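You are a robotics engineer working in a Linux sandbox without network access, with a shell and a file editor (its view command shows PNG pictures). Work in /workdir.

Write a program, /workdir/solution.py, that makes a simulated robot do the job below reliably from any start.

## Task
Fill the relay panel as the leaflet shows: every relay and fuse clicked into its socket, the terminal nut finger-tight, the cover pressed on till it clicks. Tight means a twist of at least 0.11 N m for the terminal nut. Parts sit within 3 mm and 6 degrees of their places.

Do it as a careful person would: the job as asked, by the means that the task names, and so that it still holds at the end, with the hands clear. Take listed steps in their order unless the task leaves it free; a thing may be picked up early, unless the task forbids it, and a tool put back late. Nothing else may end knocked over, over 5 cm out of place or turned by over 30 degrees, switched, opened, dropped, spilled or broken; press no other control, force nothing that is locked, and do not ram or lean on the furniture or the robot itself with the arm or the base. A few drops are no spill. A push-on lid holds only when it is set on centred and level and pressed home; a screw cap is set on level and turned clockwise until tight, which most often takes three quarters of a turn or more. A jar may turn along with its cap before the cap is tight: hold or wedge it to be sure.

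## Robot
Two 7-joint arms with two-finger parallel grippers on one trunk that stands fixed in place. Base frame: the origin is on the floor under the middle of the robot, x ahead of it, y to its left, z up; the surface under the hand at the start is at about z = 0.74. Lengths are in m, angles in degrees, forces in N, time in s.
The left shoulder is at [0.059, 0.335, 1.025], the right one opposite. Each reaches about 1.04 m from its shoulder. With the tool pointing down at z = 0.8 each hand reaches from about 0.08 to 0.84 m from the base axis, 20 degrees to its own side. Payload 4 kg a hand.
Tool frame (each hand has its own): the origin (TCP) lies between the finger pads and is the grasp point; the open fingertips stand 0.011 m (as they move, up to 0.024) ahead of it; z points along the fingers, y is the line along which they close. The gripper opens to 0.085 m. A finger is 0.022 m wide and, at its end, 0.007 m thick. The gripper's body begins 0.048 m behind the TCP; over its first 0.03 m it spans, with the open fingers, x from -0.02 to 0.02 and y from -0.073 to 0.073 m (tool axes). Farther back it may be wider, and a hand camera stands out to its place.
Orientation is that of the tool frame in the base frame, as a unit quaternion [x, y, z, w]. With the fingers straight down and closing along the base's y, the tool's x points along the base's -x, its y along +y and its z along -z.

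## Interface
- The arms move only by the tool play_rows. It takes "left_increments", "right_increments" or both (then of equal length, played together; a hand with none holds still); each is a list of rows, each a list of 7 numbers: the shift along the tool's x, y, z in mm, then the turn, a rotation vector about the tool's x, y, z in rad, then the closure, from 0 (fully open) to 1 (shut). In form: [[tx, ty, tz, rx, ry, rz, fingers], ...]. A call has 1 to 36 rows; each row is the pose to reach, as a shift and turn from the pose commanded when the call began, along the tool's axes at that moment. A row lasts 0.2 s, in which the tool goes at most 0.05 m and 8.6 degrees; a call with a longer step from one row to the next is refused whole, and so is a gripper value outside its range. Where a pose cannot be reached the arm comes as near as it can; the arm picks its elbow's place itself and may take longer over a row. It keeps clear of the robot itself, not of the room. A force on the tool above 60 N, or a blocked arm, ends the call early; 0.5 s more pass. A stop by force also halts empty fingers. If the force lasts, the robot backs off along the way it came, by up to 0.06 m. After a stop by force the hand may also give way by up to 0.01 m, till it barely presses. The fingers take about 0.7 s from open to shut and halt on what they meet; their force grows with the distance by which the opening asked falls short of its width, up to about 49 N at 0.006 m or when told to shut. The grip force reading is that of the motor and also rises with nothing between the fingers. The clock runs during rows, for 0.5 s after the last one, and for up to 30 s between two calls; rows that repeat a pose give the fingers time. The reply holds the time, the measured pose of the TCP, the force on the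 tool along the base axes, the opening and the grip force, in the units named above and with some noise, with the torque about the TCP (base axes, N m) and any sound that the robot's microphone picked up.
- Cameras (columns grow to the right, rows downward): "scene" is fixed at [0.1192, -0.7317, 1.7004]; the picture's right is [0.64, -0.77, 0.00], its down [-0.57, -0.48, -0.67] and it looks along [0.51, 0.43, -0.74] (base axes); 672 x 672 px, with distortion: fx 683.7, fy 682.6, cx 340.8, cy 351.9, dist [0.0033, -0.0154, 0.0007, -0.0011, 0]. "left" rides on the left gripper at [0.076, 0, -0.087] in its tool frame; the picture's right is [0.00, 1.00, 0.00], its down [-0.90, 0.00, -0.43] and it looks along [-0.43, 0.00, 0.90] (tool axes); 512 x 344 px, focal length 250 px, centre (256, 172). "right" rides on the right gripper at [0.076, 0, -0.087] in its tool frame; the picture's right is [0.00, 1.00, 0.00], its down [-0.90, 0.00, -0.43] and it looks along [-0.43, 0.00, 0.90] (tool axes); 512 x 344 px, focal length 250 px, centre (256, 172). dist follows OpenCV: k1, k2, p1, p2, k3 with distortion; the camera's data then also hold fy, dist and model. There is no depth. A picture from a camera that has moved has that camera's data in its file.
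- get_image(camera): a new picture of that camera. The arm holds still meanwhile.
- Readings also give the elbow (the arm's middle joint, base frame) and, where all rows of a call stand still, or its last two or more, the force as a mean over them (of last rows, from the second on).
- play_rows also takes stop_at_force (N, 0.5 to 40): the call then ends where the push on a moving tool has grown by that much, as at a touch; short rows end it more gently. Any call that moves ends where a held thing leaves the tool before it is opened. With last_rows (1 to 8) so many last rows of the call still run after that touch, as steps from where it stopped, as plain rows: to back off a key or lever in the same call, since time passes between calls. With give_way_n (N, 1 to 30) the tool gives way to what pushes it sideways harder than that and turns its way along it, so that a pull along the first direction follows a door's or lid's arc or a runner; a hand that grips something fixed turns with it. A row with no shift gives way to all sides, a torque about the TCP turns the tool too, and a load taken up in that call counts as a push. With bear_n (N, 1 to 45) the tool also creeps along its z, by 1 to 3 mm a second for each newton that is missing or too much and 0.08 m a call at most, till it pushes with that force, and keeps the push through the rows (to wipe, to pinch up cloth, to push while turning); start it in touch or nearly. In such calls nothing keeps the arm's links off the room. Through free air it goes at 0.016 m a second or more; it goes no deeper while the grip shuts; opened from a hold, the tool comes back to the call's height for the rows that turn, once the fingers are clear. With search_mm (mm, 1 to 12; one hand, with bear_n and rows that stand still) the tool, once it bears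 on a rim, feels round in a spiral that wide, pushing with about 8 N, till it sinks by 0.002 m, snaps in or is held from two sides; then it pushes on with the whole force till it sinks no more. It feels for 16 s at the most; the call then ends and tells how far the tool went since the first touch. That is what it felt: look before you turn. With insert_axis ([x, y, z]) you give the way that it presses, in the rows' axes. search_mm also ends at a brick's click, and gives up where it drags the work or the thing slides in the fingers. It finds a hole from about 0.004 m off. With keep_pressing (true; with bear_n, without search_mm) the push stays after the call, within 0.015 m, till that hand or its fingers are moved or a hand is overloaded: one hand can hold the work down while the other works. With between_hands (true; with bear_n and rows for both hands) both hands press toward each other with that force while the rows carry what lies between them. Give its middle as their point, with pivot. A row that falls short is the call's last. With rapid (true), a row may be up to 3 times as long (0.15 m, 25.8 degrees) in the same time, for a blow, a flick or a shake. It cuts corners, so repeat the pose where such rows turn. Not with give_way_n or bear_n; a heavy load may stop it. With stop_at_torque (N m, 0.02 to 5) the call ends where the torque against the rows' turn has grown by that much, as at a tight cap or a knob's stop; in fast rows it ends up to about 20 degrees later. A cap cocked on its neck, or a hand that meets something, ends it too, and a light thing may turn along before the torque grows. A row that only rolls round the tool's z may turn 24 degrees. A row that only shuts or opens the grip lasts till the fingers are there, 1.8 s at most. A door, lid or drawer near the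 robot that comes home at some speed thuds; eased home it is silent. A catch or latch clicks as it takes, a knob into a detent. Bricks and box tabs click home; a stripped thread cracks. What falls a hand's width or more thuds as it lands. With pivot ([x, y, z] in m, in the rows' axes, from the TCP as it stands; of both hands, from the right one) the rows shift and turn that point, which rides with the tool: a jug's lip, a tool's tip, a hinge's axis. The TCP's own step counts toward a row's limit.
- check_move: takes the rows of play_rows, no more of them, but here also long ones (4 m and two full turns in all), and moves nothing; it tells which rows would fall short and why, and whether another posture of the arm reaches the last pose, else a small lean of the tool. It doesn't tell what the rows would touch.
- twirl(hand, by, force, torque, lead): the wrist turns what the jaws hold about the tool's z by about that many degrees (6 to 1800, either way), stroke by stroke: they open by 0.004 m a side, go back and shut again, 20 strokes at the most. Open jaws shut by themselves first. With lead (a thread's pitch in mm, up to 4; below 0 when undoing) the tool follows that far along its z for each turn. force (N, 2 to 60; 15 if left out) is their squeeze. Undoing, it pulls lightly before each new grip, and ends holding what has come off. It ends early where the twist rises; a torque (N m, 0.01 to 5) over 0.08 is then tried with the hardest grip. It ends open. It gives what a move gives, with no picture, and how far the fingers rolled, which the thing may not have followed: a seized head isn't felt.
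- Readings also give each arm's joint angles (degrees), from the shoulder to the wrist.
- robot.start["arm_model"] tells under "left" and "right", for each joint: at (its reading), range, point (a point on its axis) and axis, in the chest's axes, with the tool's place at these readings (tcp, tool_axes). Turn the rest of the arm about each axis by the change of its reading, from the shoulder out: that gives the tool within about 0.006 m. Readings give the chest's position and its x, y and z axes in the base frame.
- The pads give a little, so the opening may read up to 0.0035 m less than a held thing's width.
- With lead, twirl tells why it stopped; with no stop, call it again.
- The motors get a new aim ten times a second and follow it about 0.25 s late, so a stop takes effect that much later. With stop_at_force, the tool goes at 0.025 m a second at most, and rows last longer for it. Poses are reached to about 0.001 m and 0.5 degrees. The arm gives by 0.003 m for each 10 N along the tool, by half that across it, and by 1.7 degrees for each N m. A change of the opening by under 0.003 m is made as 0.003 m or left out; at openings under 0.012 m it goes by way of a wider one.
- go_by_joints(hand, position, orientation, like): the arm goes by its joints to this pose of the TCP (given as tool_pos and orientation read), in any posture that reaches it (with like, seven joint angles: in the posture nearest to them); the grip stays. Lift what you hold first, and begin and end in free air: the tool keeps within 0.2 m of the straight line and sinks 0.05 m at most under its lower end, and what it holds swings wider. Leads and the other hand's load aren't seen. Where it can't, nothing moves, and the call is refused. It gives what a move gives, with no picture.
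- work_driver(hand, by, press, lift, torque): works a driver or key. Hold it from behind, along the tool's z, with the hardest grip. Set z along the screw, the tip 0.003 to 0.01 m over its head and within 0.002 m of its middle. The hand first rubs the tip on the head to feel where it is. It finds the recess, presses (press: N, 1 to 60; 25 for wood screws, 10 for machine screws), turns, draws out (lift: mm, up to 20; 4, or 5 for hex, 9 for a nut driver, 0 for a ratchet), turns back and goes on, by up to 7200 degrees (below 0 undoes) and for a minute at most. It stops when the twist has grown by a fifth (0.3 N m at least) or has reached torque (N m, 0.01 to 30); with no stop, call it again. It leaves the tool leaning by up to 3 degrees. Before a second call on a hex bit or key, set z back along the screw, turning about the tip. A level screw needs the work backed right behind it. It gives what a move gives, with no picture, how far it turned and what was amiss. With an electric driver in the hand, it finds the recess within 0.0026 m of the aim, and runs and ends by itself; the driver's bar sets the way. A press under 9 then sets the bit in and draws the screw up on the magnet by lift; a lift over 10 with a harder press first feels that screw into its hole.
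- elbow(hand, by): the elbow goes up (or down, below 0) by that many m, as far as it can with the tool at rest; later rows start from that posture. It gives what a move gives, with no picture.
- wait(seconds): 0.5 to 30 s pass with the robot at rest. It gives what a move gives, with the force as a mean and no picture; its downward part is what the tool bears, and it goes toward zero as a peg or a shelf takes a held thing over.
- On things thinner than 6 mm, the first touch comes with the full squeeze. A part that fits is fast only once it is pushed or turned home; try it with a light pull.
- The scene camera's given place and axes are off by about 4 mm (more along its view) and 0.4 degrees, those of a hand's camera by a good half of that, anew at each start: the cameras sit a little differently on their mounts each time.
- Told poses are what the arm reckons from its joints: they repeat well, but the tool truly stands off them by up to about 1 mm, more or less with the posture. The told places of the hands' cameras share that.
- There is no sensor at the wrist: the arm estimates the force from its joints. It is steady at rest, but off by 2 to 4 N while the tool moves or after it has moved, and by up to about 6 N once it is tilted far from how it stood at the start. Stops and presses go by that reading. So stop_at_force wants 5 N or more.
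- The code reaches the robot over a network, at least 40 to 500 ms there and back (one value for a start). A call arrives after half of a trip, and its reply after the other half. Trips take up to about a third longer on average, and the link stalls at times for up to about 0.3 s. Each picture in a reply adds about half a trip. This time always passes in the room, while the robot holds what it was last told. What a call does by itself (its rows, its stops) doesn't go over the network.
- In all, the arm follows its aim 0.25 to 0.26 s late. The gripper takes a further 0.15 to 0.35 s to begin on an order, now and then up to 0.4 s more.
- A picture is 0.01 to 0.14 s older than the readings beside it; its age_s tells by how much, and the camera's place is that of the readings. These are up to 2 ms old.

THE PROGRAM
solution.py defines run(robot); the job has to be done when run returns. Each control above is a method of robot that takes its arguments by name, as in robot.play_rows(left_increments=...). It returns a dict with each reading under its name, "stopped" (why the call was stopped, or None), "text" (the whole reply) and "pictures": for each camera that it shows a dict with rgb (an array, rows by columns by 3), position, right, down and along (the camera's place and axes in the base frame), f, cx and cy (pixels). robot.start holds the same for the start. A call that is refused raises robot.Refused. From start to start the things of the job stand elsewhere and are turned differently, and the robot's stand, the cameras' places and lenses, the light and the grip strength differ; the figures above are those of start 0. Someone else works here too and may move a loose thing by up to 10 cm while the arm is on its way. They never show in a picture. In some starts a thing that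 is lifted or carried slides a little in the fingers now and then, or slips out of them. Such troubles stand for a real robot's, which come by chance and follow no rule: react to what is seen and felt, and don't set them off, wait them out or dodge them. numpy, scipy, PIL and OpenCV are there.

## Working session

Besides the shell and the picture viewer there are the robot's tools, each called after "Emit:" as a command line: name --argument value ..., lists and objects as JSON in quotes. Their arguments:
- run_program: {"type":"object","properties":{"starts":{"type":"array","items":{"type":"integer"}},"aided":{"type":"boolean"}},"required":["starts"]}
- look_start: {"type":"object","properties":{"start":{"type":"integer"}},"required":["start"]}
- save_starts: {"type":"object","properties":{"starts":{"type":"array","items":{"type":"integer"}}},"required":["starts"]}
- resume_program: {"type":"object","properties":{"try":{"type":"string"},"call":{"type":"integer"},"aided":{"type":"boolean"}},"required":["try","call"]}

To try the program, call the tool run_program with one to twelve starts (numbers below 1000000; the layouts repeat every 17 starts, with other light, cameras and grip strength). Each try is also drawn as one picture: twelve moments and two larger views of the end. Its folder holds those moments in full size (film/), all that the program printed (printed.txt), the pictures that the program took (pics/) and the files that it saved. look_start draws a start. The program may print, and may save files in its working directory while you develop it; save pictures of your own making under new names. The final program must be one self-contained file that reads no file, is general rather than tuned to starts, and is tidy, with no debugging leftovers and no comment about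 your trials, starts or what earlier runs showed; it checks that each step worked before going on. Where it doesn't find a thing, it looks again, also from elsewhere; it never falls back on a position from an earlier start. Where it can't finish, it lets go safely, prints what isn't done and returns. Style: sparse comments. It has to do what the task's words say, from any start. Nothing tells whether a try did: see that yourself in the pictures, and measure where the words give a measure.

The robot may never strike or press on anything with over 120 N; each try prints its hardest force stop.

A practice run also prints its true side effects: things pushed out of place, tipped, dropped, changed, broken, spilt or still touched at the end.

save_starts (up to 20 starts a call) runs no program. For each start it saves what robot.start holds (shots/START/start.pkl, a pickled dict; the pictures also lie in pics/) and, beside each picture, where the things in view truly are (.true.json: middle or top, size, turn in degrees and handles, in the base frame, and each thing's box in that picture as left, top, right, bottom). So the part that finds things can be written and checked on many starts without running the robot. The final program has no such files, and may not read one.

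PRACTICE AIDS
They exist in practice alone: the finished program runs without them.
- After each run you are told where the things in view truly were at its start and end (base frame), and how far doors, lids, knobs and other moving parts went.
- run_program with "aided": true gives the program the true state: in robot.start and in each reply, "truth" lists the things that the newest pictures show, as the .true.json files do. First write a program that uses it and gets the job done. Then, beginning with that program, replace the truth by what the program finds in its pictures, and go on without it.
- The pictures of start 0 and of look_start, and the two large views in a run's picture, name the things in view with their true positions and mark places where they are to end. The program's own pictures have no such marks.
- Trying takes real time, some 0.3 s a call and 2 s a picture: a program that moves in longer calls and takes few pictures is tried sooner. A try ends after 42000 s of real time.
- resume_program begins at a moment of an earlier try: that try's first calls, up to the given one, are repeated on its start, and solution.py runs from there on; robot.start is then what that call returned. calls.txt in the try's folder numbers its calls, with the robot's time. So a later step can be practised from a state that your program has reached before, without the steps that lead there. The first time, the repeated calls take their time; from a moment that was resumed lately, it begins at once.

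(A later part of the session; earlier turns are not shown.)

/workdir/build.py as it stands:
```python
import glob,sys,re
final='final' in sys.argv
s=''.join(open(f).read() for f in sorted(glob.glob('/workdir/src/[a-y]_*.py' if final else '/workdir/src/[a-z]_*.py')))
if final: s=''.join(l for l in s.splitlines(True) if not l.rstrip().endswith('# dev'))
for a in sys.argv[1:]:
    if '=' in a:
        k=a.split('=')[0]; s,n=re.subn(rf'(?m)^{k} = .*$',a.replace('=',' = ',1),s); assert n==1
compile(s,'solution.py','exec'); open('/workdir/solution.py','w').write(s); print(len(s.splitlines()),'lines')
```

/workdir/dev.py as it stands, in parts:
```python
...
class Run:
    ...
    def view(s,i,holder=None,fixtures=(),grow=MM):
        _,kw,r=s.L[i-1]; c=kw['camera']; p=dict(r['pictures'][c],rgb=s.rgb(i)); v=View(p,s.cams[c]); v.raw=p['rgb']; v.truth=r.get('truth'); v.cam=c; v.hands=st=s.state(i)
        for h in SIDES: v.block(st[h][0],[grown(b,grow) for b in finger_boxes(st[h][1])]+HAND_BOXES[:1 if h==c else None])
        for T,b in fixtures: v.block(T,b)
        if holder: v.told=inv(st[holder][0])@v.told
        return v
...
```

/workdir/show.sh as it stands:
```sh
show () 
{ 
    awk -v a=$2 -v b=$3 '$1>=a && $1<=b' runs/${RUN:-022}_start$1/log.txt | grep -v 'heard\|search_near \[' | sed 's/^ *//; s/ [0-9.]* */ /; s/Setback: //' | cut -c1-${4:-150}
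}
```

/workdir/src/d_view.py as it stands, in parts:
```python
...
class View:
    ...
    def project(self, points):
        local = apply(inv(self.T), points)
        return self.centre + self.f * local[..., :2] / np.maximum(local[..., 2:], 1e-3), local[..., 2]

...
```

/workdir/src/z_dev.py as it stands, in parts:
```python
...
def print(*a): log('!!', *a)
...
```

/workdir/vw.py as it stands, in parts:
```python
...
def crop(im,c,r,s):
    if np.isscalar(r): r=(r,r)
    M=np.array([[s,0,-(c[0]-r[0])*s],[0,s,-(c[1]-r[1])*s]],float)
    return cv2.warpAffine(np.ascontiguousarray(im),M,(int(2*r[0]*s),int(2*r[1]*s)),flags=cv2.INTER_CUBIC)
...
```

```bash
cd /workdir && cat src/e_things.py
```

```text
# ---------------------------------------------------------------- the things on the table

PITCH = 46
SOCKET_TOP = 43
# rows as the leaflet orders them: place across the panel (mm), and the parts from left to right
ROWS = [(46, "grey black purple black grey"), (-8, "red yellow orange green blue"), (-47, "green blue yellow red orange")]
COLUMNS = [14 + PITCH * k for k in (2, 1, 0, -1, -2)]
STUD = (-28, -112)
LEAD, TORQUE = 1.25 * MM, 0.2
SOCKET_SIZES = [(16, 16), (6.6, 17.6), (6.6, 17.6)]


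def socket_boxes(rows, columns, top):
    return [box((x - a, x + a), (y - b, y + b), (0, top)) for x, (a, b) in zip(rows, SOCKET_SIZES) for y in columns]


def top_wires(boxes):
    return [wire for b in boxes for wire in loop(corners(b)[[1, 3, 7, 5]])]


PANEL_SOCKETS = socket_boxes([x for x, _ in ROWS], COLUMNS, SOCKET_TOP)
PANEL_BOXES = [box(90, 150, (0, 8)), box(78.5, 133.5, (0, 22)), box(74.5, 129.5, (0, 28)), *PANEL_SOCKETS,
               box((STUD[0] - 10, STUD[0] + 10), (STUD[1] - 10, STUD[1] + 10), (0, 48)),
               box((78, 120), (-107, -93), (0, 22)), box((92, 126), (-118, -82), (0, 3))]
PANEL = Shape(rectangle(78.3, 133.3, 8), rectangle(78.3, 133.3, 21),
              top_wires([PANEL_BOXES[0], *PANEL_SOCKETS]) + loop(polygon(8, 11.5, 44, *STUD)), 14 * MM)
PANEL_PROBES = [("black", 0.028, [(box(78, 133, 0), 1)]),
                ("wood", 0.008, [(box(90, 150, 0), 6), (box(80, 135, 0), -4), (box(110, 170, 0), -2)])]

WALLS = [box((380, 900), 2000, (0, 2000)), box(2000, (-1200, -670), (0, 2000))]

TRAY_BOXES = [box(85, 120, (0, 8)), *socket_boxes((48, -18, -62), PITCH * np.arange(-2, 3), 21)]
TRAY = Shape(rectangle(85, 120, 0), rectangle(85, 120, 7), top_wires(TRAY_BOXES[1:]), 14 * MM)
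TRAY_PROBES = [("cream", 0.012, [(box(85, 120, 0), 4), (box(110, 145, 0), -4)])]

COVER_PROBES = [("glass", 0.04, [(box(130, 76, 0), 2.5), (box(165, 110, 0), -2)]),
                ("black", 0.066, [(box(40, 7, 0), 1), (box(55, 22, 0), -1)])]

# the leaflet stands like a tent; its frame lies under the middle of its foot edge, x to the back
LEAFLET_FACE = turn("y", 29.5)
LEAFLET_BOXES = [box((0, 110), 210, (0, 305))]
LEAFLET = Shape(rectangle(96, 210, 0, 96), rectangle(1, 210, 265, 151), step=20 * MM)
LEAFLET_PROBES = [("cream", 0.003, [(box((0, 12), 208, 0), 1), (box((-15, -1), 208, 0), -1),
                                    (box((0, 40), (215, 260), 0), -0.5), (box((0, 40), (-260, -215), 0), -0.5)])]


def best_views(views, point, count):
    """The views that show a point, nearest first."""
    return sorted((v for v in views if v.shows(point)), key=lambda v: np.linalg.norm(v.eye - point))[:count]


def find_flat(views, shape, probes, yaws, least):
    """The pose of a thing that stands level on the table, or None if it shows less clearly than that."""
    T, score = search_flat(views, probes, yaws)
    if score < least:
        return None
    return adjust(views, [shape], [T], (8, 8, 0, 0, 0, 3), (7, 7, 6, 5, 4, 3, 2, 2, 1.5, 1.5))[0]


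# ---------------------------------------------------------------- the loose parts

def blade_wires(places, half, length):
    ends = [np.array([(x - half, y, 0), (x - half, y, -length), (x + half, y, -length), (x + half, y, 0)]) * MM
            for x, y in places]
    return [wire for ring in ends for wire in loop(ring)[:3]]


class Kind:
    """A sort of part, gripped by its first box. That looks the same after each of the turns; the wires tell them apart."""

    def __init__(self, name, low, high, boxes, wires=(), turns=(np.eye(3),), step=4 * MM):
        self.name, self.boxes = name, boxes
        self.body = body = boxes[0]
        self.bare, self.whole = Shape(low, high), Shape(low, high, wires, step)
        self.skin = np.vstack([skin(b, 2 * step) for b in boxes])
        self.middle = self.bare.middle
        self.turns = [shift(*self.middle) @ pose(R) @ shift(*-self.middle) for R in turns]
        self.tips = np.vstack([low, high, *(corners(b) for b in self.boxes[1:])])
        self.length = body[1, 2] - self.tips[:, 2].min()
        self.prongs = corners(boxes[-1])[::2] * (0.45, 0.94, 1)
        cells = (np.indices((10, 10, 10)).reshape(3, -1).T + 0.5) / 10
        self.filling = body[0] + cells * (body[1] - body[0])


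CUBE_TURNS = [axes(z, np.roll(np.abs(z), k)) for z in np.r_[np.eye(3), -np.eye(3)] for k in (1, 2)]
OVER = [np.eye(3), np.diag([1, -1, -1])]
RELAY = Kind("relay", rectangle(13.7, 13.7, 0.3), rectangle(13.7, 13.7, 25.7),
             [box(14, 14, (0, 26)), box(11.2, 8.5, (-12, 0))],
             blade_wires(itertools.product((-8, 8), repeat=2), 3.1, 12), CUBE_TURNS)
FUSE = Kind("fuse", rectangle(14.3, 3.3, 0), rectangle(14.6, 4.4, 22),
            [box(14.6, 4.45, (0, 22)), box(12.2, 0.5, (-11, 0))],
            blade_wires([(-8.2, 0), (8.2, 0)], 4, 11), OVER)
NUT = Kind("nut", polygon(8, 11, 0), polygon(8, 10.7, 18), [box(11, 11, (0, 19))], turns=OVER)
COVER = Kind("cover", rectangle(40, 7, 55), rectangle(40, 7, 77), [box(40, 7, (55, 77)), box(133.5, 78.5, (0, 55))],
             loop(rectangle(133.3, 78.3, 0)) + loop(rectangle(133.3, 78.3, 54.5)), step=10 * MM)
KINDS = {"grey": [RELAY], "black": [RELAY], "purple": [RELAY], "red": [FUSE, NUT],
         "orange": [FUSE], "yellow": [FUSE], "green": [FUSE], "blue": [FUSE]}
# the leaflet's steps in their order: each part with its place on the panel
STEPS = [[(FUSE if row else RELAY, colour, shift(x * MM, y * MM, SOCKET_TOP * MM) @ turn("z", 90))
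          for y, colour in zip(COLUMNS, colours.split())] for row, (x, colours) in enumerate(ROWS)]
STEPS += [[(NUT, "red", shift(*np.multiply(STUD, MM), 44 * MM) @ turn("z", 112.5))],
          [(COVER, "black", shift(z=22 * MM) @ turn("z", 90))]]
ANY_WAY = Rotation.from_quat(np.random.default_rng(0).standard_normal((5000, 4))).as_matrix()
LYING = np.array([(turn("z", yaw) @ turn("x", 90))[:3, :3] for yaw in range(0, 360, 10)])


@dataclass(eq=False)
class Part:
    kind: Kind
    colour: str
    T: np.ndarray
    quality: float = 0.0

    @property
    def name(self):
        return f"{self.colour} {self.kind.name}" if self.kind in (RELAY, FUSE) else self.kind.name

    @property
    def at(self):
        return apply(self.T, self.kind.middle)


def sunk(points):
    """A prior against poses that put these points into the table."""
    return lambda poses: 40 * np.maximum(0, TABLE - MM - (poses[:, 2, :3] @ points.T + poses[:, 2, 3:]).min(1))


FACE_X, FACE_Y = np.mgrid[-10:11, -10:11]


def face_score(views, T, score):
    """The mean score of the upright pictures (a pixel a mm) of a face at this pose, by how squarely it is seen."""
    points = apply(T, np.dstack([FACE_X, FACE_Y, 0 * FACE_X]).reshape(-1, 3) * MM)
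    got, weights = 0.0, 0.3
    for view in views:
        facing = float(unit(view.eye - T[:3, 3]) @ T[:3, 2])
        u, v, free = (a.reshape(FACE_X.shape) for a in view.place(np.float32(apply(inv(view.T), points).T[None])))
        if facing > 0.3 and free.mean() > 0.7:
            patch = cv2.remap(view.value, u, v, cv2.INTER_LINEAR)
            got, weights = got + facing * score(patch / (patch.mean() + 0.2)), weights + facing
    return got / weights


def lettered(patch):
    marks = np.abs(np.gradient(patch, axis=0))
    line = min(marks[(np.abs(FACE_Y) < 4) & (side * FACE_X > 0)].mean() for side in (-1, 1))
    return line - 2 * max(marks[side * FACE_Y > 5].mean() for side in (-1, 1))


def holed(patch):
    radius = np.hypot(FACE_X, FACE_Y)
    return np.median(patch[np.abs(radius - 7) < 1.5]) - np.percentile(patch[radius < 4], 30) - 0.12


def markings(views, kind, T):
    """How far its ends speak for a pose: a relay's top has a line of print along the blades, the nut's foot a hole."""
    top = T @ shift(z=2 * kind.middle[2])
    if kind is RELAY:
        return 2.5 * np.clip(face_score(views, top, lettered), 0, 0.05)
    if kind is NUT:
        return face_score(views, T @ DOWN, holed) - face_score(views, top, holed)
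    return 0.0


def tell_ends(fit, kind, T, spread, trust=0.0):
    """Of the poses in which the body looks the same, the one that fits with its blades and markings."""
    poses, scores = fit.climb(kind.whole, [T @ way for way in kind.turns], spread, 0.7 * MM, 3, 20)
    scores += trust * (np.abs(poses[:, :3, 0] @ T[:3, 0]) + poses[:, :3, 2] @ T[:3, 2] > 1.8)
    scores += [markings(fit.views, kind, P) for P in poses]
    return poses[scores.argmax()]


def spill(views, kind, colour, T):
    """How many times larger than a part the patch of its colour is."""
    ratios = []
    for view in views:
        labels = cv2.connectedComponents(np.uint8(view.mask(colour) > 0.5))[1]
        hull = cv2.convexHull(np.int32(view.project(apply(T, corners(kind.body)))[0]))
        under = labels[cv2.fillConvexPoly(np.zeros(labels.shape, np.uint8), hull, 1) > 0]
        if under.any():
            ratios.append((labels == np.bincount(under[under > 0]).argmax()).sum() / len(under))
    return np.median(ratios) if ratios else 0.0


def centred(kind, turns, places):
    """Poses of a part, so turned, with its middle at these places."""
    poses = np.tile(np.eye(4), (len(turns), 1, 1))
    poses[:, :3, :3], poses[:, :3, 3] = turns, places - turns @ kind.middle
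    return poses


def refine(fit, kind, seeds):
    """The best pose of a part near these poses, which come best first."""
    seeds, _ = fit.climb(kind.bare, seeds, (1.5, 1.5, 1.5, 6, 6, 6), 0.7 * MM)
    fit.prior = sunk(kind.tips)
    T = tell_ends(fit, kind, seeds[0], (0.6, 0.6, 0.6, 2, 2, 2))
    return fit.climb(kind.whole, [T], (0.8, 0.8, 0.8, 3, 3, 3), 0, 6, 60)[0][0]


def fit_part(views, kind, colour, near):
    """The pose of a part near a point, in any position."""
    fit = Fit(views, colour, near, sunk(kind.tips[:8]))
    turns = np.r_[ANY_WAY[:700 if kind is FUSE else 200], LYING, [turn("z", a)[:3, :3] for a in range(0, 180, 15)]]
    seeds = centred(kind, turns, near)
    seeds[:, 2, 3] += fit.prior(seeds) / 40
    seeds = seeds[np.argsort(-fit.score(kind.bare, seeds, 3 * MM))[:10]]
    T = refine(fit, kind, fit.climb(kind.bare, seeds, (4, 4, 4, 11, 11, 11), 2 * MM, 5, 30)[0][:4])
    excess = max(0.0, spill(views, kind, colour, T) - 1.4) if colour in HUES else 0.0
    return Part(kind, colour, T, fit.quality(kind.bare, T) - 0.25 * excess)


def fit_fallen(views, near, solids):
    """The grey or black relay that has changed these views around a point."""
    def prior(poses):
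        return 20 * np.maximum(0, 11 * MM - solids.distances(poses[:, :3, :3] @ RELAY.middle + poses[:, :3, 3]).min(0))

    fit = Fit(views, "changed", near, prior)
    seeds = centred(RELAY, ANY_WAY, near + fit.random.standard_normal((len(ANY_WAY), 3)) * (7 * MM, 7 * MM, 4 * MM))
    seeds = seeds[np.argsort(-fit.score(RELAY.bare, seeds, 2.5 * MM))[:30]]
    T = refine(fit, RELAY, fit.climb(RELAY.bare, seeds, (3, 3, 3, 9, 9, 9), 1.5 * MM, 5, 30)[0][:8])
    shades = []
    for view in views:
        u, v, free = view.place(np.float32(apply(inv(view.T) @ T, RELAY.filling).T[None]))
        shades += list(cv2.remap(view.value, u, v, cv2.INTER_NEAREST)[free])
    return Part(RELAY, "grey" if np.median(shades or [0]) > 0.6 else "black", T, fit.quality(RELAY.bare, T))


def fit_load(views, part, spread, turnable=True):
    """How a part sits between the pads, from views placed in the tool's frame, and how well that shows.

    The spread (mm along the tool's x and z, degrees about its y) tells how far it is likely to be off."""
    kind = part.kind

    def prior(poses):
        off = (poses[:, :3, :3] @ kind.middle + poses[:, :3, 3] - part.at) / MM
        turned = np.degrees(np.arcsin(np.minimum(1, np.abs(poses[:, 0, :3] @ part.T[2, :3]))))
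        return 0.025 * np.log1p((off[:, 0] / spread[0]) ** 2 + (off[:, 2] / spread[1]) ** 2 + (turned / spread[2]) ** 2)

    fit = Fit(views, part.colour if part.colour in HUES else None, part.at, prior)
    about = shift(*part.at)
    steps = np.arange(-8, 9, 2) * MM
    seeds = np.array([about @ shift(x, 0, z) @ turn("y", a) @ inv(about) @ part.T
                      for x, z, a in itertools.product(steps, steps, range(-24, 25, 6))])
    seeds = np.r_[[part.T], seeds[np.argsort(-fit.score(kind.bare, seeds, MM))[:7]]]
    seeds, _ = fit.climb(kind.bare, seeds, (1, 0.3, 1, 0.3, 3, 0.3), 0.5 * MM, 5, 30)
    T, fit.prior = seeds[0], None
    if turnable:
        turned = tell_ends(fit, kind, T, (0.5, 0.2, 0.5, 0, 0, 0), 0.04)
        T = turned if gap(turned, T)[1] > 45 else T
    return T, fit.quality(kind.bare, T)


def fit_cover(views, start):
    """The cover however it has come to rest after a fall from that pose."""
    near = apply(start, COVER.middle)
    fit = Fit(views, "black", near, sunk(COVER.tips))
    steps = fit.random.standard_normal((6000, 6)) * sigmas((25, 25, 0, 14, 14, 10))
    steps[:, 2] = fit.random.uniform(TABLE + COVER.middle[2], near[2] + 0.01, len(steps)) - near[2]
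    seeds = np.array([shift(*near) @ twist(step) @ shift(*-near) @ start for step in steps])
    seeds = seeds[np.argsort(-fit.score(COVER.bare, seeds, 4 * MM))[:16]]
    seeds, _ = fit.climb(COVER.bare, seeds, (5, 5, 5, 8, 8, 8), 2 * MM, 6, 40)
    seeds, _ = fit.climb(COVER.whole, seeds[:6], (1, 1, 1, 5, 5, 2), 2 * MM, 6, 60)
    T = fit.settle(COVER.whole, seeds[0], (1, 1, 1, 1.5, 1.5, 1), (MM, 0))
    return Part(COVER, "black", T, fit.quality(COVER.bare, T))


def spots(views, colour):
    """Places where the views agree on a small patch of this colour, the clearest first."""
    heights = np.array([5, 14, 25, 36, 48, 58]) * MM
    levels = []
    for z, share, count in zip(heights, *votes(views, colour, heights)):
        share = np.where(count > 1, share + 0.5, 0)
        around = blur(share, 9) / (blur(np.float32(count > 1), 9) + 0.01)
        levels.append(blur(share, 1.7 if colour in HUES else 2.6) - around - 2 * z)
    levels = np.array(levels)
    best = levels.max(0)
    peaks = np.argwhere((best == ndimage.maximum_filter(best, 7)) & (best > 0.22))
    return [(np.r_[FIELD_ORIGIN + FIELD_STEP * peak, TABLE + heights[levels[:, peak[0], peak[1]].argmax()]], best[tuple(peak)])
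            for peak in sorted(peaks, key=lambda peak: -best[tuple(peak)])]
```

```bash
cd /workdir && python build.py SPILL=9 STICK=1 DROP=1
```

```text
2325 lines
```

Emit:
run_program --starts '[11,13,9,2,5,14]' --aided true

```text
start 11: the program ran to its end; ended at 4591 s after 2164 calls; force stops 0; side effects: none; picture: runs/024_start11/film.png
truly, at the start (base frame, m): grey panel relay middle [0.724, 0.06, 0.757], turned -23.0 degrees; black panel relay middle [0.678, 0.44, 0.754], turned 108.0 degrees; purple panel relay middle [0.856, 0.181, 0.754], turned 90.0 degrees; black panel relay middle [0.549, 0.162, 0.757], turned 111.0 degrees; grey panel relay middle [0.367, 0.169, 0.754], turned 88.0 degrees; green thirty amp fuse middle [0.537, 0.532, 0.744], turned -49.0 degrees; blue sixty amp fuse middle [0.449, -0.024, 0.744], turned 71.0 degrees; yellow twenty amp fuse middle [0.468, 0.235, 0.744], turned -94.0 degrees; red fifty amp fuse middle [0.488, -0.088, 0.744], turned 117.0 degrees; orange forty amp fuse middle [0.446, 0.444, 0.744], turned 144.0 degrees; red fifty amp fuse middle [0.711, 0.463, 0.744], turned -120.0 degrees; yellow twenty amp fuse middle [0.771, 0.36, 0.744], turned -143.0 degrees; orange forty amp fuse middle [0.426, 0.127, 0.744], turned 114.0 degrees; green thirty amp fuse middle [0.547, 0.474, 0.744], turned 85.0 degrees; blue sixty amp fuse middle [0.472, 0.048, 0.744], turned 1.0 degrees; terminal nut middle [0.484, 0.108, 0.749], turned -52.0 degrees
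truly, at the end (base frame, m): grey panel relay middle [0.666, 0.096, 0.79], turned -90.0 degrees; black panel relay middle [0.666, 0.05, 0.79], turned 90.0 degrees; purple panel relay middle [0.666, 0.004, 0.79], turned -90.0 degrees; black panel relay middle [0.666, -0.041, 0.79], turned 90.0 degrees; grey panel relay middle [0.666, -0.088, 0.79], turned 90.0 degrees; green thirty amp fuse middle [0.612, -0.042, 0.788], turned 90.0 degrees; blue sixty amp fuse middle [0.612, -0.087, 0.788], turned 90.0 degrees; yellow twenty amp fuse middle [0.612, 0.05, 0.788], turned 90.0 degrees; red fifty amp fuse middle [0.612, 0.097, 0.788], turned -90.0 degrees; orange forty amp fuse middle [0.573, -0.088, 0.788], turned -90.0 degrees; red fifty amp fuse middle [0.573, -0.042, 0.788], turned -90.0 degrees; yellow twenty amp fuse middle [0.573, 0.005, 0.788], turned -90.0 degrees; orange forty amp fuse middle [0.612, 0.004, 0.788], turned 90.0 degrees; green thirty amp fuse middle [0.573, 0.096, 0.788], turned -90.0 degrees; blue sixty amp fuse middle [0.573, 0.05, 0.788], turned 90.0 degrees; terminal nut middle [0.592, -0.122, 0.794], turned -45.0 degrees
seated 17 clock 4591 real 3829 cpu 232

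start 13: the program ran to its end; ended at 3390 s after 1518 calls; force stops 0; side effects: none; picture: runs/024_start13/film.png
truly, at the start (base frame, m): grey panel relay middle [0.667, 0.274, 0.762], turned -127.0 degrees; black panel relay middle [0.499, -0.016, 0.754], turned 6.0 degrees; purple panel relay middle [0.67, 0.388, 0.754], turned -180.0 degrees; black panel relay middle [0.558, 0.109, 0.758], turned -173.0 degrees; grey panel relay middle [0.462, 0.037, 0.754], turned -101.0 degrees; green thirty amp fuse middle [0.521, -0.19, 0.744], turned -89.0 degrees; blue sixty amp fuse middle [0.538, 0.372, 0.744], turned 164.0 degrees; yellow twenty amp fuse middle [0.384, 0.117, 0.744], turned 84.0 degrees; red fifty amp fuse middle [0.87, 0.227, 0.744], turned 57.0 degrees; orange forty amp fuse middle [0.482, 0.134, 0.744], turned 127.0 degrees; red fifty amp fuse middle [0.763, 0.164, 0.744], turned 90.0 degrees; yellow twenty amp fuse middle [0.553, 0.05, 0.744], turned -129.0 degrees; orange forty amp fuse middle [0.774, 0.087, 0.744], turned -107.0 degrees; green thirty amp fuse middle [0.55, 0.254, 0.744], turned -42.0 degrees; blue sixty amp fuse middle [0.699, 0.22, 0.761], turned 0.0 degrees; terminal nut middle [0.44, -0.159, 0.749], turned 135.0 degrees
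truly, at the end (base frame, m): grey panel relay middle [0.685, -0.118, 0.789], turned -134.0 degrees; black panel relay middle [0.715, -0.05, 0.791], turned 90.0 degrees; purple panel relay middle [0.716, -0.096, 0.79], turned -90.0 degrees; black panel relay middle [0.716, -0.142, 0.79], turned 90.0 degrees; grey panel relay middle [0.716, -0.004, 0.79], turned 90.0 degrees; green thirty amp fuse middle [0.521, -0.19, 0.744], turned -89.0 degrees; blue sixty amp fuse middle [0.538, 0.372, 0.744], turned 164.0 degrees; yellow twenty amp fuse middle [0.384, 0.117, 0.744], turned 84.0 degrees; red fifty amp fuse middle [0.87, 0.227, 0.744], turned 57.0 degrees; orange forty amp fuse middle [0.482, 0.134, 0.744], turned 127.0 degrees; red fifty amp fuse middle [0.763, 0.164, 0.744], turned 90.0 degrees; yellow twenty amp fuse middle [0.553, 0.05, 0.744], turned -129.0 degrees; orange forty amp fuse middle [0.774, 0.087, 0.744], turned -107.0 degrees; green thirty amp fuse middle [0.55, 0.254, 0.744], turned -42.0 degrees; blue sixty amp fuse middle [0.699, 0.22, 0.761], turned 0.0 degrees; terminal nut middle [0.44, -0.159, 0.749], turned 135.0 degrees
seated 4 clock 3389 real 2449 cpu 183

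start 9: the program ran to its end; ended at 3827 s after 1715 calls; force stops 0; side effects: none; picture: runs/024_start9/film.png
truly, at the start (base frame, m): grey panel relay middle [0.403, 0.063, 0.754], turned 164.0 degrees; black panel relay middle [0.417, 0.248, 0.754], turned -170.0 degrees; purple panel relay middle [0.489, -0.106, 0.754], turned 172.0 degrees; black panel relay middle [0.44, 0.12, 0.754], turned 25.0 degrees; grey panel relay middle [0.514, 0.36, 0.754], turned 147.0 degrees; green thirty amp fuse middle [0.487, 0.162, 0.744], turned 83.0 degrees; blue sixty amp fuse middle [0.522, 0.009, 0.748], turned -97.0 degrees; yellow twenty amp fuse middle [0.404, 0.369, 0.744], turned 87.0 degrees; red fifty amp fuse middle [0.406, -0.132, 0.744], turned 136.0 degrees; orange forty amp fuse middle [0.455, 0.043, 0.744], turned 115.0 degrees; red fifty amp fuse middle [0.684, 0.232, 0.752], turned -166.0 degrees; yellow twenty amp fuse middle [0.623, 0.293, 0.757], turned -81.0 degrees; orange forty amp fuse middle [0.697, 0.141, 0.744], turned 36.0 degrees; green thirty amp fuse middle [0.743, 0.409, 0.748], turned -129.0 degrees; blue sixty amp fuse middle [0.579, 0.194, 0.749], turned 165.0 degrees; terminal nut middle [0.735, -0.214, 0.749], turned 137.0 degrees
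truly, at the end (base frame, m): grey panel relay middle [0.666, -0.137, 0.79], turned -90.0 degrees; black panel relay middle [0.666, -0.092, 0.79], turned -90.0 degrees; purple panel relay middle [0.666, -0.045, 0.79], turned 90.0 degrees; black panel relay middle [0.666, 0.0, 0.79], turned 90.0 degrees; grey panel relay middle [0.666, 0.046, 0.79], turned 90.0 degrees; green thirty amp fuse middle [0.612, -0.092, 0.788], turned 90.0 degrees; blue sixty amp fuse middle [0.612, -0.137, 0.788], turned 90.0 degrees; yellow twenty amp fuse middle [0.612, 0.0, 0.788], turned 90.0 degrees; red fifty amp fuse middle [0.612, 0.046, 0.788], turned -90.0 degrees; orange forty amp fuse middle [0.573, -0.138, 0.788], turned -90.0 degrees; red fifty amp fuse middle [0.573, -0.092, 0.788], turned 90.0 degrees; yellow twenty amp fuse middle [0.573, -0.046, 0.788], turned -90.0 degrees; orange forty amp fuse middle [0.612, -0.046, 0.788], turned 90.0 degrees; green thirty amp fuse middle [0.573, 0.046, 0.788], turned -90.0 degrees; blue sixty amp fuse middle [0.573, 0.0, 0.788], turned -90.0 degrees; terminal nut middle [0.592, -0.172, 0.794], turned -180.0 degrees
seated 17 clock 3826 real 3108 cpu 87

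start 2: the program ran to its end; ended at 3601 s after 1636 calls; force stops 0; side effects: none; picture: runs/024_start2/film.png
truly, at the start (base frame, m): grey panel relay middle [0.375, 0.297, 0.754], turned -74.0 degrees; black panel relay middle [0.507, 0.121, 0.757], turned 178.0 degrees; purple panel relay middle [0.807, 0.237, 0.754], turned -14.0 degrees; black panel relay middle [0.389, 0.037, 0.754], turned 143.0 degrees; grey panel relay middle [0.476, 0.027, 0.754], turned -117.0 degrees; green thirty amp fuse middle [0.705, 0.242, 0.751], turned 38.0 degrees; blue sixty amp fuse middle [0.766, 0.175, 0.744], turned 119.0 degrees; yellow twenty amp fuse middle [0.438, 0.279, 0.744], turned -41.0 degrees; red fifty amp fuse middle [0.403, -0.123, 0.744], turned 36.0 degrees; orange forty amp fuse middle [0.472, -0.11, 0.744], turned 53.0 degrees; red fifty amp fuse middle [0.421, 0.373, 0.744], turned 97.0 degrees; yellow twenty amp fuse middle [0.605, 0.354, 0.744], turned 4.0 degrees; orange forty amp fuse middle [0.759, 0.084, 0.744], turned -120.0 degrees; green thirty amp fuse middle [0.37, 0.142, 0.744], turned 56.0 degrees; blue sixty amp fuse middle [0.763, -0.06, 0.744], turned 53.0 degrees; terminal nut middle [0.451, -0.423, 0.749], turned 17.0 degrees
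truly, at the end (base frame, m): grey panel relay middle [0.666, -0.003, 0.79], turned 90.0 degrees; black panel relay middle [0.666, -0.142, 0.79], turned 90.0 degrees; purple panel relay middle [0.666, -0.096, 0.79], turned 90.0 degrees; black panel relay middle [0.666, -0.05, 0.79], turned 90.0 degrees; grey panel relay middle [0.666, -0.187, 0.79], turned -90.0 degrees; green thirty amp fuse middle [0.573, -0.003, 0.788], turned -90.0 degrees; blue sixty amp fuse middle [0.612, -0.188, 0.788], turned -90.0 degrees; yellow twenty amp fuse middle [0.612, -0.049, 0.788], turned -90.0 degrees; red fifty amp fuse middle [0.573, -0.142, 0.788], turned -90.0 degrees; orange forty amp fuse middle [0.612, -0.096, 0.788], turned -90.0 degrees; red fifty amp fuse middle [0.612, -0.003, 0.788], turned 90.0 degrees; yellow twenty amp fuse middle [0.573, -0.095, 0.788], turned 90.0 degrees; orange forty amp fuse middle [0.573, -0.187, 0.789], turned 90.0 degrees; green thirty amp fuse middle [0.612, -0.141, 0.788], turned 90.0 degrees; blue sixty amp fuse middle [0.573, -0.049, 0.789], turned 90.0 degrees; terminal nut middle [0.592, -0.222, 0.794], turned 1.0 degrees
seated 17 clock 3600 real 2980 cpu 78

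start 5: the program ran to its end; ended at 4286 s after 1728 calls; force stops 1, the hardest at 60 N; side effects: none; picture: runs/024_start5/film.png
truly, at the start (base frame, m): grey panel relay middle [0.501, 0.177, 0.754], turned -164.0 degrees; black panel relay middle [0.506, 0.304, 0.754], turned 77.0 degrees; purple panel relay middle [0.371, 0.042, 0.754], turned 77.0 degrees; black panel relay middle [0.745, 0.132, 0.754], turned -88.0 degrees; grey panel relay middle [0.388, 0.327, 0.754], turned 145.0 degrees; green thirty amp fuse middle [0.451, 0.393, 0.744], turned 126.0 degrees; blue sixty amp fuse middle [0.417, 0.158, 0.744], turned 5.0 degrees; yellow twenty amp fuse middle [0.765, 0.19, 0.744], turned -84.0 degrees; red fifty amp fuse middle [0.35, 0.179, 0.744], turned -178.0 degrees; orange forty amp fuse middle [0.469, 0.069, 0.744], turned -173.0 degrees; red fifty amp fuse middle [0.588, 0.459, 0.744], turned 111.0 degrees; yellow twenty amp fuse middle [0.485, 0.469, 0.744], turned 69.0 degrees; orange forty amp fuse middle [0.752, 0.375, 0.744], turned 98.0 degrees; green thirty amp fuse middle [0.47, 0.13, 0.744], turned 91.0 degrees; blue sixty amp fuse middle [0.598, 0.17, 0.747], turned -5.0 degrees; terminal nut middle [0.456, -0.092, 0.749], turned -131.0 degrees
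truly, at the end (base frame, m): grey panel relay middle [0.666, 0.096, 0.79], turned 90.0 degrees; black panel relay middle [0.666, -0.042, 0.791], turned -90.0 degrees; purple panel relay middle [0.666, 0.005, 0.79], turned 90.0 degrees; black panel relay middle [0.666, 0.051, 0.79], turned 90.0 degrees; grey panel relay middle [0.666, -0.087, 0.791], turned -90.0 degrees; green thirty amp fuse middle [0.573, 0.097, 0.788], turned 90.0 degrees; blue sixty amp fuse middle [0.612, -0.087, 0.788], turned 90.0 degrees; yellow twenty amp fuse middle [0.612, 0.051, 0.788], turned -90.0 degrees; red fifty amp fuse middle [0.612, 0.097, 0.788], turned -90.0 degrees; orange forty amp fuse middle [0.612, 0.005, 0.788], turned -90.0 degrees; red fifty amp fuse middle [0.573, -0.041, 0.788], turned 90.0 degrees; yellow twenty amp fuse middle [0.573, 0.005, 0.788], turned -90.0 degrees; orange forty amp fuse middle [0.573, -0.088, 0.788], turned -90.0 degrees; green thirty amp fuse middle [0.612, -0.041, 0.788], turned -90.0 degrees; blue sixty amp fuse middle [0.573, 0.051, 0.788], turned -90.0 degrees; terminal nut middle [0.592, -0.122, 0.794], turned 135.0 degrees
seated 17 clock 4286 real 3520 cpu 224

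start 14: the program ran to its end; ended at 3661 s after 1870 calls; force stops 0; side effects: none; picture: runs/024_start14/film.png
truly, at the start (base frame, m): grey panel relay middle [0.768, 0.142, 0.754], turned 92.0 degrees; black panel relay middle [0.465, 0.295, 0.754], turned 100.0 degrees; purple panel relay middle [0.802, 0.206, 0.754], turned 109.0 degrees; black panel relay middle [0.688, 0.351, 0.754], turned -94.0 degrees; grey panel relay middle [0.738, -0.045, 0.754], turned -59.0 degrees; green thirty amp fuse middle [0.477, -0.105, 0.744], turned 90.0 degrees; blue sixty amp fuse middle [0.433, -0.178, 0.744], turned 105.0 degrees; yellow twenty amp fuse middle [0.33, 0.124, 0.744], turned 141.0 degrees; red fifty amp fuse middle [0.596, -0.006, 0.751], turned -172.0 degrees; orange forty amp fuse middle [0.482, -0.004, 0.744], turned -173.0 degrees; red fifty amp fuse middle [0.383, 0.013, 0.744], turned 62.0 degrees; yellow twenty amp fuse middle [0.443, 0.221, 0.744], turned 150.0 degrees; orange forty amp fuse middle [0.619, 0.175, 0.752], turned -74.0 degrees; green thirty amp fuse middle [0.448, 0.106, 0.744], turned -172.0 degrees; blue sixty amp fuse middle [0.605, 0.283, 0.749], turned -115.0 degrees; terminal nut middle [0.386, -0.13, 0.749], turned 159.0 degrees
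truly, at the end (base frame, m): grey panel relay middle [0.666, -0.237, 0.79], turned 90.0 degrees; black panel relay middle [0.666, -0.099, 0.79], turned 90.0 degrees; purple panel relay middle [0.666, -0.145, 0.79], turned 90.0 degrees; black panel relay middle [0.666, -0.191, 0.79], turned 90.0 degrees; grey panel relay middle [0.666, -0.054, 0.79], turned 90.0 degrees; green thirty amp fuse middle [0.573, -0.054, 0.788], turned 90.0 degrees; blue sixty amp fuse middle [0.612, -0.238, 0.788], turned 90.0 degrees; yellow twenty amp fuse middle [0.573, -0.146, 0.789], turned 90.0 degrees; red fifty amp fuse middle [0.573, -0.191, 0.788], turned 90.0 degrees; orange forty amp fuse middle [0.573, -0.237, 0.788], turned -90.0 degrees; red fifty amp fuse middle [0.612, -0.054, 0.788], turned 90.0 degrees; yellow twenty amp fuse middle [0.612, -0.099, 0.788], turned -90.0 degrees; orange forty amp fuse middle [0.612, -0.146, 0.788], turned 90.0 degrees; green thirty amp fuse middle [0.612, -0.192, 0.788], turned 90.0 degrees; blue sixty amp fuse middle [0.573, -0.1, 0.788], turned 90.0 degrees; terminal nut middle [0.592, -0.272, 0.794], turned -89.0 degrees
seated 17 clock 3660 real 3059 cpu 79
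```

```bash
cd /workdir && . ./show.sh; grep -n 'TEST SPILL' runs/024_start13/log.txt | cut -c1-80; RUN=024 show 13 300 760 165 | grep -v -E 'measure_load|close_on|wiggle' | tail -48; echo; grep -n -B8 -A6 -E 'over 60|60 N|overload|force on the tool' runs/024_start5/log.txt | cut -c1-170 | head -30
```

```text
54: 185  456.3   TEST SPILL purple relay
112: 336  773.8   TEST SPILL black relay
502 plan -> grey relay at [ 0.551 -0.388  0.759] q0.11 tilt61 right top c10.0 w0 o0 lean20 pull[ 0. 45.  0.]
502 pick grey relay
509 !! the grey relay is not where it was seen.
514 search_near -> missing [('relay', 'grey')]
526 search_panel -> ['grey relay at [ 0.687 -0.119  0.777] q0.41 tilt1']
526 plan -> grey relay at [ 0.687 -0.119  0.777] q0.41 tilt1 right top c10.0 w0 o0 lean0 pull[-130.    0.    0.]
526 pick grey relay
530 feel -> short 5.2 [-0.2 -0.   5.2]
537 !! the fingers met something on their way to the grey relay.
554 search_near -> missing [('relay', 'grey')]
566 search_panel -> ['grey relay at [ 0.687 -0.119  0.777] q0.41 tilt1']
566 plan -> grey relay at [ 0.687 -0.119  0.777] q0.41 tilt1 right top c10.0 w0 o0 lean0 pull[-113.   65.    0.]
566 pick grey relay
570 feel -> short 4.4 [-0.   0.1  4.4]
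577 !! the fingers met something on their way to the grey relay.
586 search_near -> missing []
586 plan -> grey relay at [0.569 0.17  0.766] q0.04 tilt88 left move c5.3 w38 o54 lean4
586 pick grey relay
594 !! the grey relay is not where it was seen.
611 search_near -> missing [('relay', 'grey')]
624 search_panel -> ['grey relay at [ 0.687 -0.119  0.777] q0.42 tilt1']
624 plan -> grey relay at [ 0.687 -0.119  0.777] q0.42 tilt1 right top c10.0 w0 o0 lean0 pull[-113.  -65.    0.]
624 pick grey relay
628 feel -> short 5.1 [0.1 0.3 5.1]
635 !! the fingers met something on their way to the grey relay.
652 search_near -> missing [('relay', 'grey')]
664 search_panel -> ['grey relay at [ 0.687 -0.119  0.777] q0.42 tilt1']
664 plan -> grey relay at [ 0.687 -0.119  0.777] q0.42 tilt1 right top c10.0 w0 o0 lean0 pull[ -7. -12.   0.]
664 pick grey relay
668 feel -> short 4.9 [-0.4  0.5  4.9]
675 !! the fingers met something on their way to the grey relay.
692 search_near -> missing [('relay', 'grey')]
704 search_panel -> ['grey relay at [ 0.687 -0.119  0.777] q0.41 tilt1']
704 plan -> grey relay at [ 0.687 -0.119  0.777] q0.41 tilt1 right high c10.0 w0 o0 lean0 pull[ -0. -45.   0.]
704 pick grey relay
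709 feel -> short 28.4 [-0.7 27.6  6.6]
720 search_near -> missing []
720 plan -> grey relay at [ 0.567 -0.405  0.799] q0.07 tilt72 err [-118.5 -286.4    9.8] t180 right move c8.7 w28 o44 lean18
720 pick grey relay
727 !! the grey relay is not where it was seen.
727 plan -> grey relay at [ 0.61  -0.584  0.799] q0.12 tilt11 err [ -75.5 -464.5   10. ] t180 right seat c0.6 w28 o44 lean11
727 pick grey relay
733 !! the grey relay is not where it was seen.
738 search_near -> missing [('relay', 'grey')]
750 search_panel -> ['grey relay at [ 0.684 -0.119  0.777] q0.42 tilt1 err [ -0.6   0.5 -11.8] t180']
750 plan -> grey relay at [ 0.684 -0.119  0.777] q0.42 tilt1 err [ -0.6   0.5 -11.8] t180 right top c10.0 w0 o0 lean0 pull[ -0. -45.   0.]
750 pick grey relay
754 feel -> short 4.8 [0.9 0.4 4.7]

95- 280  629.4   feel -> short 20.0 [ 0.1  0.  20. ]
96- 285  639.2    feel -> short 12.6 [ 0.3  1.  12.6]
97- 286  644.3    shove -> off [-1.1  1.2 16.7] F[-2.   0.8  3. ]
98- 286  644.3   press_top -> black relay 0.9
99- 288  651.1    feel -> short 9.1 [1.2 0.8 9. ]
100- 289  656.1    shove -> off [-0.   7.7 16.4] F[0.  3.2 4. ]
101- 289  656.1   press_top -> black relay 0.6
102- 291  663.2    feel -> short 9.0 [-1.2 -1.3  8.8]
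103: 292  668.2       . play_rows stopped in row 21 (left hand): the force on the tool changed by as much as was asked; the commanded pose now l heard: snap
104- 292  668.2    shove -> off [-1.5 -7.  16.8] F[-0.7  2.7  3.7]
105- 292  668.2   press_top -> black relay 1.0
106- 293  669.4 fit ==== grey relay
107- 293  669.4  plan -> grey relay at [0.387 0.328 0.753] q0.23 tilt88 err [-0.7  1.  -0.7] t90 left pass c0.9 w28 o44 lean8
108- 293  669.4  pick grey relay
109- 300  683.5   plan -> grey relay at [0.388 0.328 0.753] q0.42 tilt89 err [ 0.3  0.8 -1. ] t90 left pass c0.5 w28 o44 lean2
--
184- 542 1191.3   measure_load -> yellow fuse at [0.459 0.003 0.805] q0.52 tilt43 err [0.4 0.1 0.3] t42 in hand [ 0.1  0.  17.7] 0.1
185- 543 1193.8  insert right
186- 546 1210.8    note moved=1.3313 by=0
187- 546 1210.8   line_up -> correction [-0.1  0.3 -0. ]
188- 549 1216.8   feel -> short 8.9 [0.3 0.7 8.8]
189- 549 1216.8   TEST STICK
190- 551 1236.3   feel -> short 20.0 [-0.2  0.  20. ]
191- 556 1247.0    feel -> short 11.8 [ 1.4  0.1 11.7]
192: 557 1252.2       . play_rows stopped in row 22 (right hand): the force on the tool changed by as much as was asked; the commanded pose now  heard: snap
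193- 557 1252.2    shove -> off [ 0.8 -0.7 16.5] F[-2.1 -0.5  4.8]
194- 557 1252.2   press_top -> yellow fuse -1.0
195- 558 1253.5 fit ==== orange fuse
196- 558 1253.5  plan -> orange fuse at [0.469 0.07  0.745] q0.68 tilt93 err [0.3 1.2 0.9] t87 left pass c1.5 w29 o45 lean3
197- 558 1253.5  plan -> orange fuse at [0.752 0.375 0.745] q0.66 tilt89 err [0.2 0.2 0.6] t87 left pass c2.1 w29 o45 lean2
```

```bash
cd /workdir && . ./show.sh; RUN=024 show 13 365 502 165 | grep -v -E 'measure_load|close_on|wiggle' | head -24; echo; grep -n 'stopped' runs/024_start5/log.txt | grep -v 'as much as was asked\|left the tool\|twirl' | cut -c1-220 | head; cat > t.py <<'E'
from dev import *
R=Run('024_start13')
idx=[i+1 for i,e in enumerate(R.L) if e[0]=='get_image' and 514<i+1<=526]
ims=[]
for i in idx:
    v=R.view(i); c,d=v.project(np.array([0.686,-0.119,0.785])); ims.append(crop(v.raw,c,45,4.0))
    print(i,[(np.round(t['centre'],3),t['yaw'],t['tilt']) for t in v.truth or [] if 'grey' in t['name'] and t['centre'][1]<-.05])
cv2.imwrite('o.png',np.vstack([np.hstack(ims[:3]),np.hstack(ims[3:6])])[...,::-1])
E
OMP_NUM_THREADS=1 python t.py
```

```text
380 871.8  insert right
381 875.6    note height=0.9
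385 883.5    note moved=1.3207 by=0
385 883.5   line_up -> correction [-0.2  0.  -0. ]
388 890.2   feel -> short 8.6 [ 0.8 -0.1  8.5]
388 890.2   TEST STICK
390 909.6   feel -> short 19.9 [-0.1  0.1 19.9]
395 921.1    feel -> short 13.1 [ 0.4 -0.4 13.1]
396 926.4    shove -> off [-1.3 -1.  16.2] F[-1.5 -0.9  3.3]
396 926.4   press_top -> black relay 0.1
397 927.7 fit ==== grey relay
397 927.7  plan -> grey relay at [0.675 0.284 0.761] q0.20 tilt91 err [ 7.9 10.2 -0.6] t90 left pass c1.1 w28 o44 lean3
397 927.7  pick grey relay
405 943.0   plan -> grey relay at [0.667 0.275 0.762] q0.35 tilt87 err [-0.1  1.2 -0.5] t90 left pass c1.4 w28 o44 lean3
411 964.0  hand_over left
427 999.3  insert right
428 note height=0.9
430 . go_by_joints stopped (right hand): the held thing left the tool; the commanded pose is now the measured one
430 !! the grey relay slipped out of the right hand.
439 search_near -> missing []
439 plan -> grey relay at [ 0.674 -0.355  0.776] q0.12 tilt120 err [  -7.1 -232.4  -15.5] t127 right move c8.0 w28 o44 lean40
439 pick grey relay
447 !! the grey relay is not where it was seen.
464 search_near -> missing []

310: 913 2109.5     . play_rows stopped in row 1 (left hand): the force on the tool passed its limit at 60 N (the readings are from after the 
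311: 920 2116.4  !! Setback: the left hand did not get there (stopped in row 1 (left hand): the force on the tool passed its limit at 60 N (the readings are from after the stop); the commanded pose is now the measured on
540:1667 4154.8     . ['fingers rolled: 2.0', 'strokes: 2', 'stopped: the twist at the wrist rose to the torque asked for']
542:1669 4167.9     . ['fingers rolled: 2.0', 'strokes: 2', 'stopped: the twist at the wrist rose to the torque asked for']
516 []
518 []
520 []
522 []
524 []
526 []
```

View /workdir/o.png

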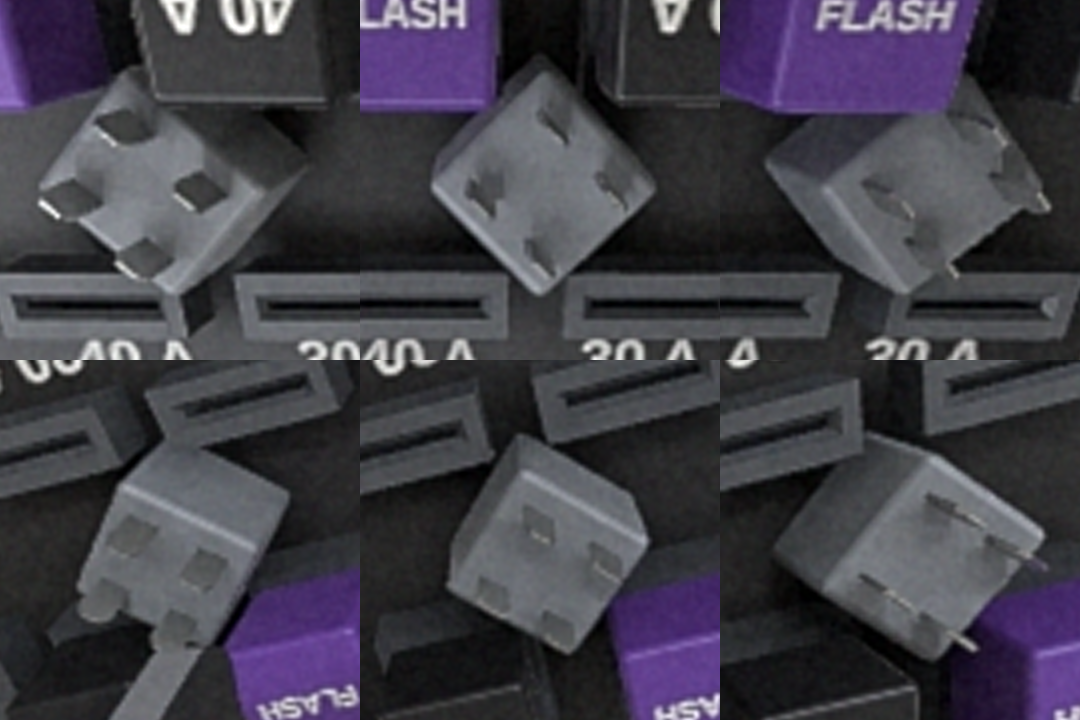

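```bash
cd /workdir && . ./show.sh; RUN=024 show 5 880 925 175 | head -24; grep -c 'height=' runs/024_start*/log.txt; grep -h 'height=0\.9\|height=1' runs/024_start*/log.txt | awk '{print $NF}' | sort | uniq -c
```

```text
885 plan -> blue fuse at [ 0.587 -0.086  0.784] q0.62 tilt98 err [0.4 0.7 0.6] t96 left high c10.0 w0 o0 lean0 pull[-12.  -7.   0.]
891 note detour=[0.29 0.48 1.02]
901 search_near -> missing []
901 plan -> blue fuse at [ 0.587 -0.086  0.783] q0.60 tilt92 err [-0.3  1.2  0.4] t96 left high c10.0 w0 o0 lean0 pull[ -7. -12.   0.]
901 pick blue fuse
908 plan -> blue fuse at [ 0.587 -0.087  0.783] q0.64 tilt94 err [0.3 0.4 0.3] t96 left top c10.0 w0 o0 lean0 pull[-12.   7.   0.]
912 feel -> short 4.1 [0.3 0.1 4. ]
913 . play_rows stopped in row 1 (left hand): the force on the tool passed its limit at 60 N (the readings are from after the 
920 !! the left hand did not get there (stopped in row 1 (left hand): the force on the tool passed its limit at 60 N (the readings are from after the stop); the commanded pose
920 plan -> blue fuse at [ 0.589 -0.088  0.783] q0.67 tilt93 err [0.3 0.3 0.5] t91 left high c10.0 w0 o0 lean0 pull[-14.   0.   0.]
920 pick blue fuse
runs/024_start11/log.txt:10
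runs/024_start13/log.txt:6
runs/024_start14/log.txt:10
runs/024_start2/log.txt:9
runs/024_start5/log.txt:11
runs/024_start9/log.txt:11
     43 height=0.9
      7 height=0.93
      1 height=1.02
      1 height=1.09
```

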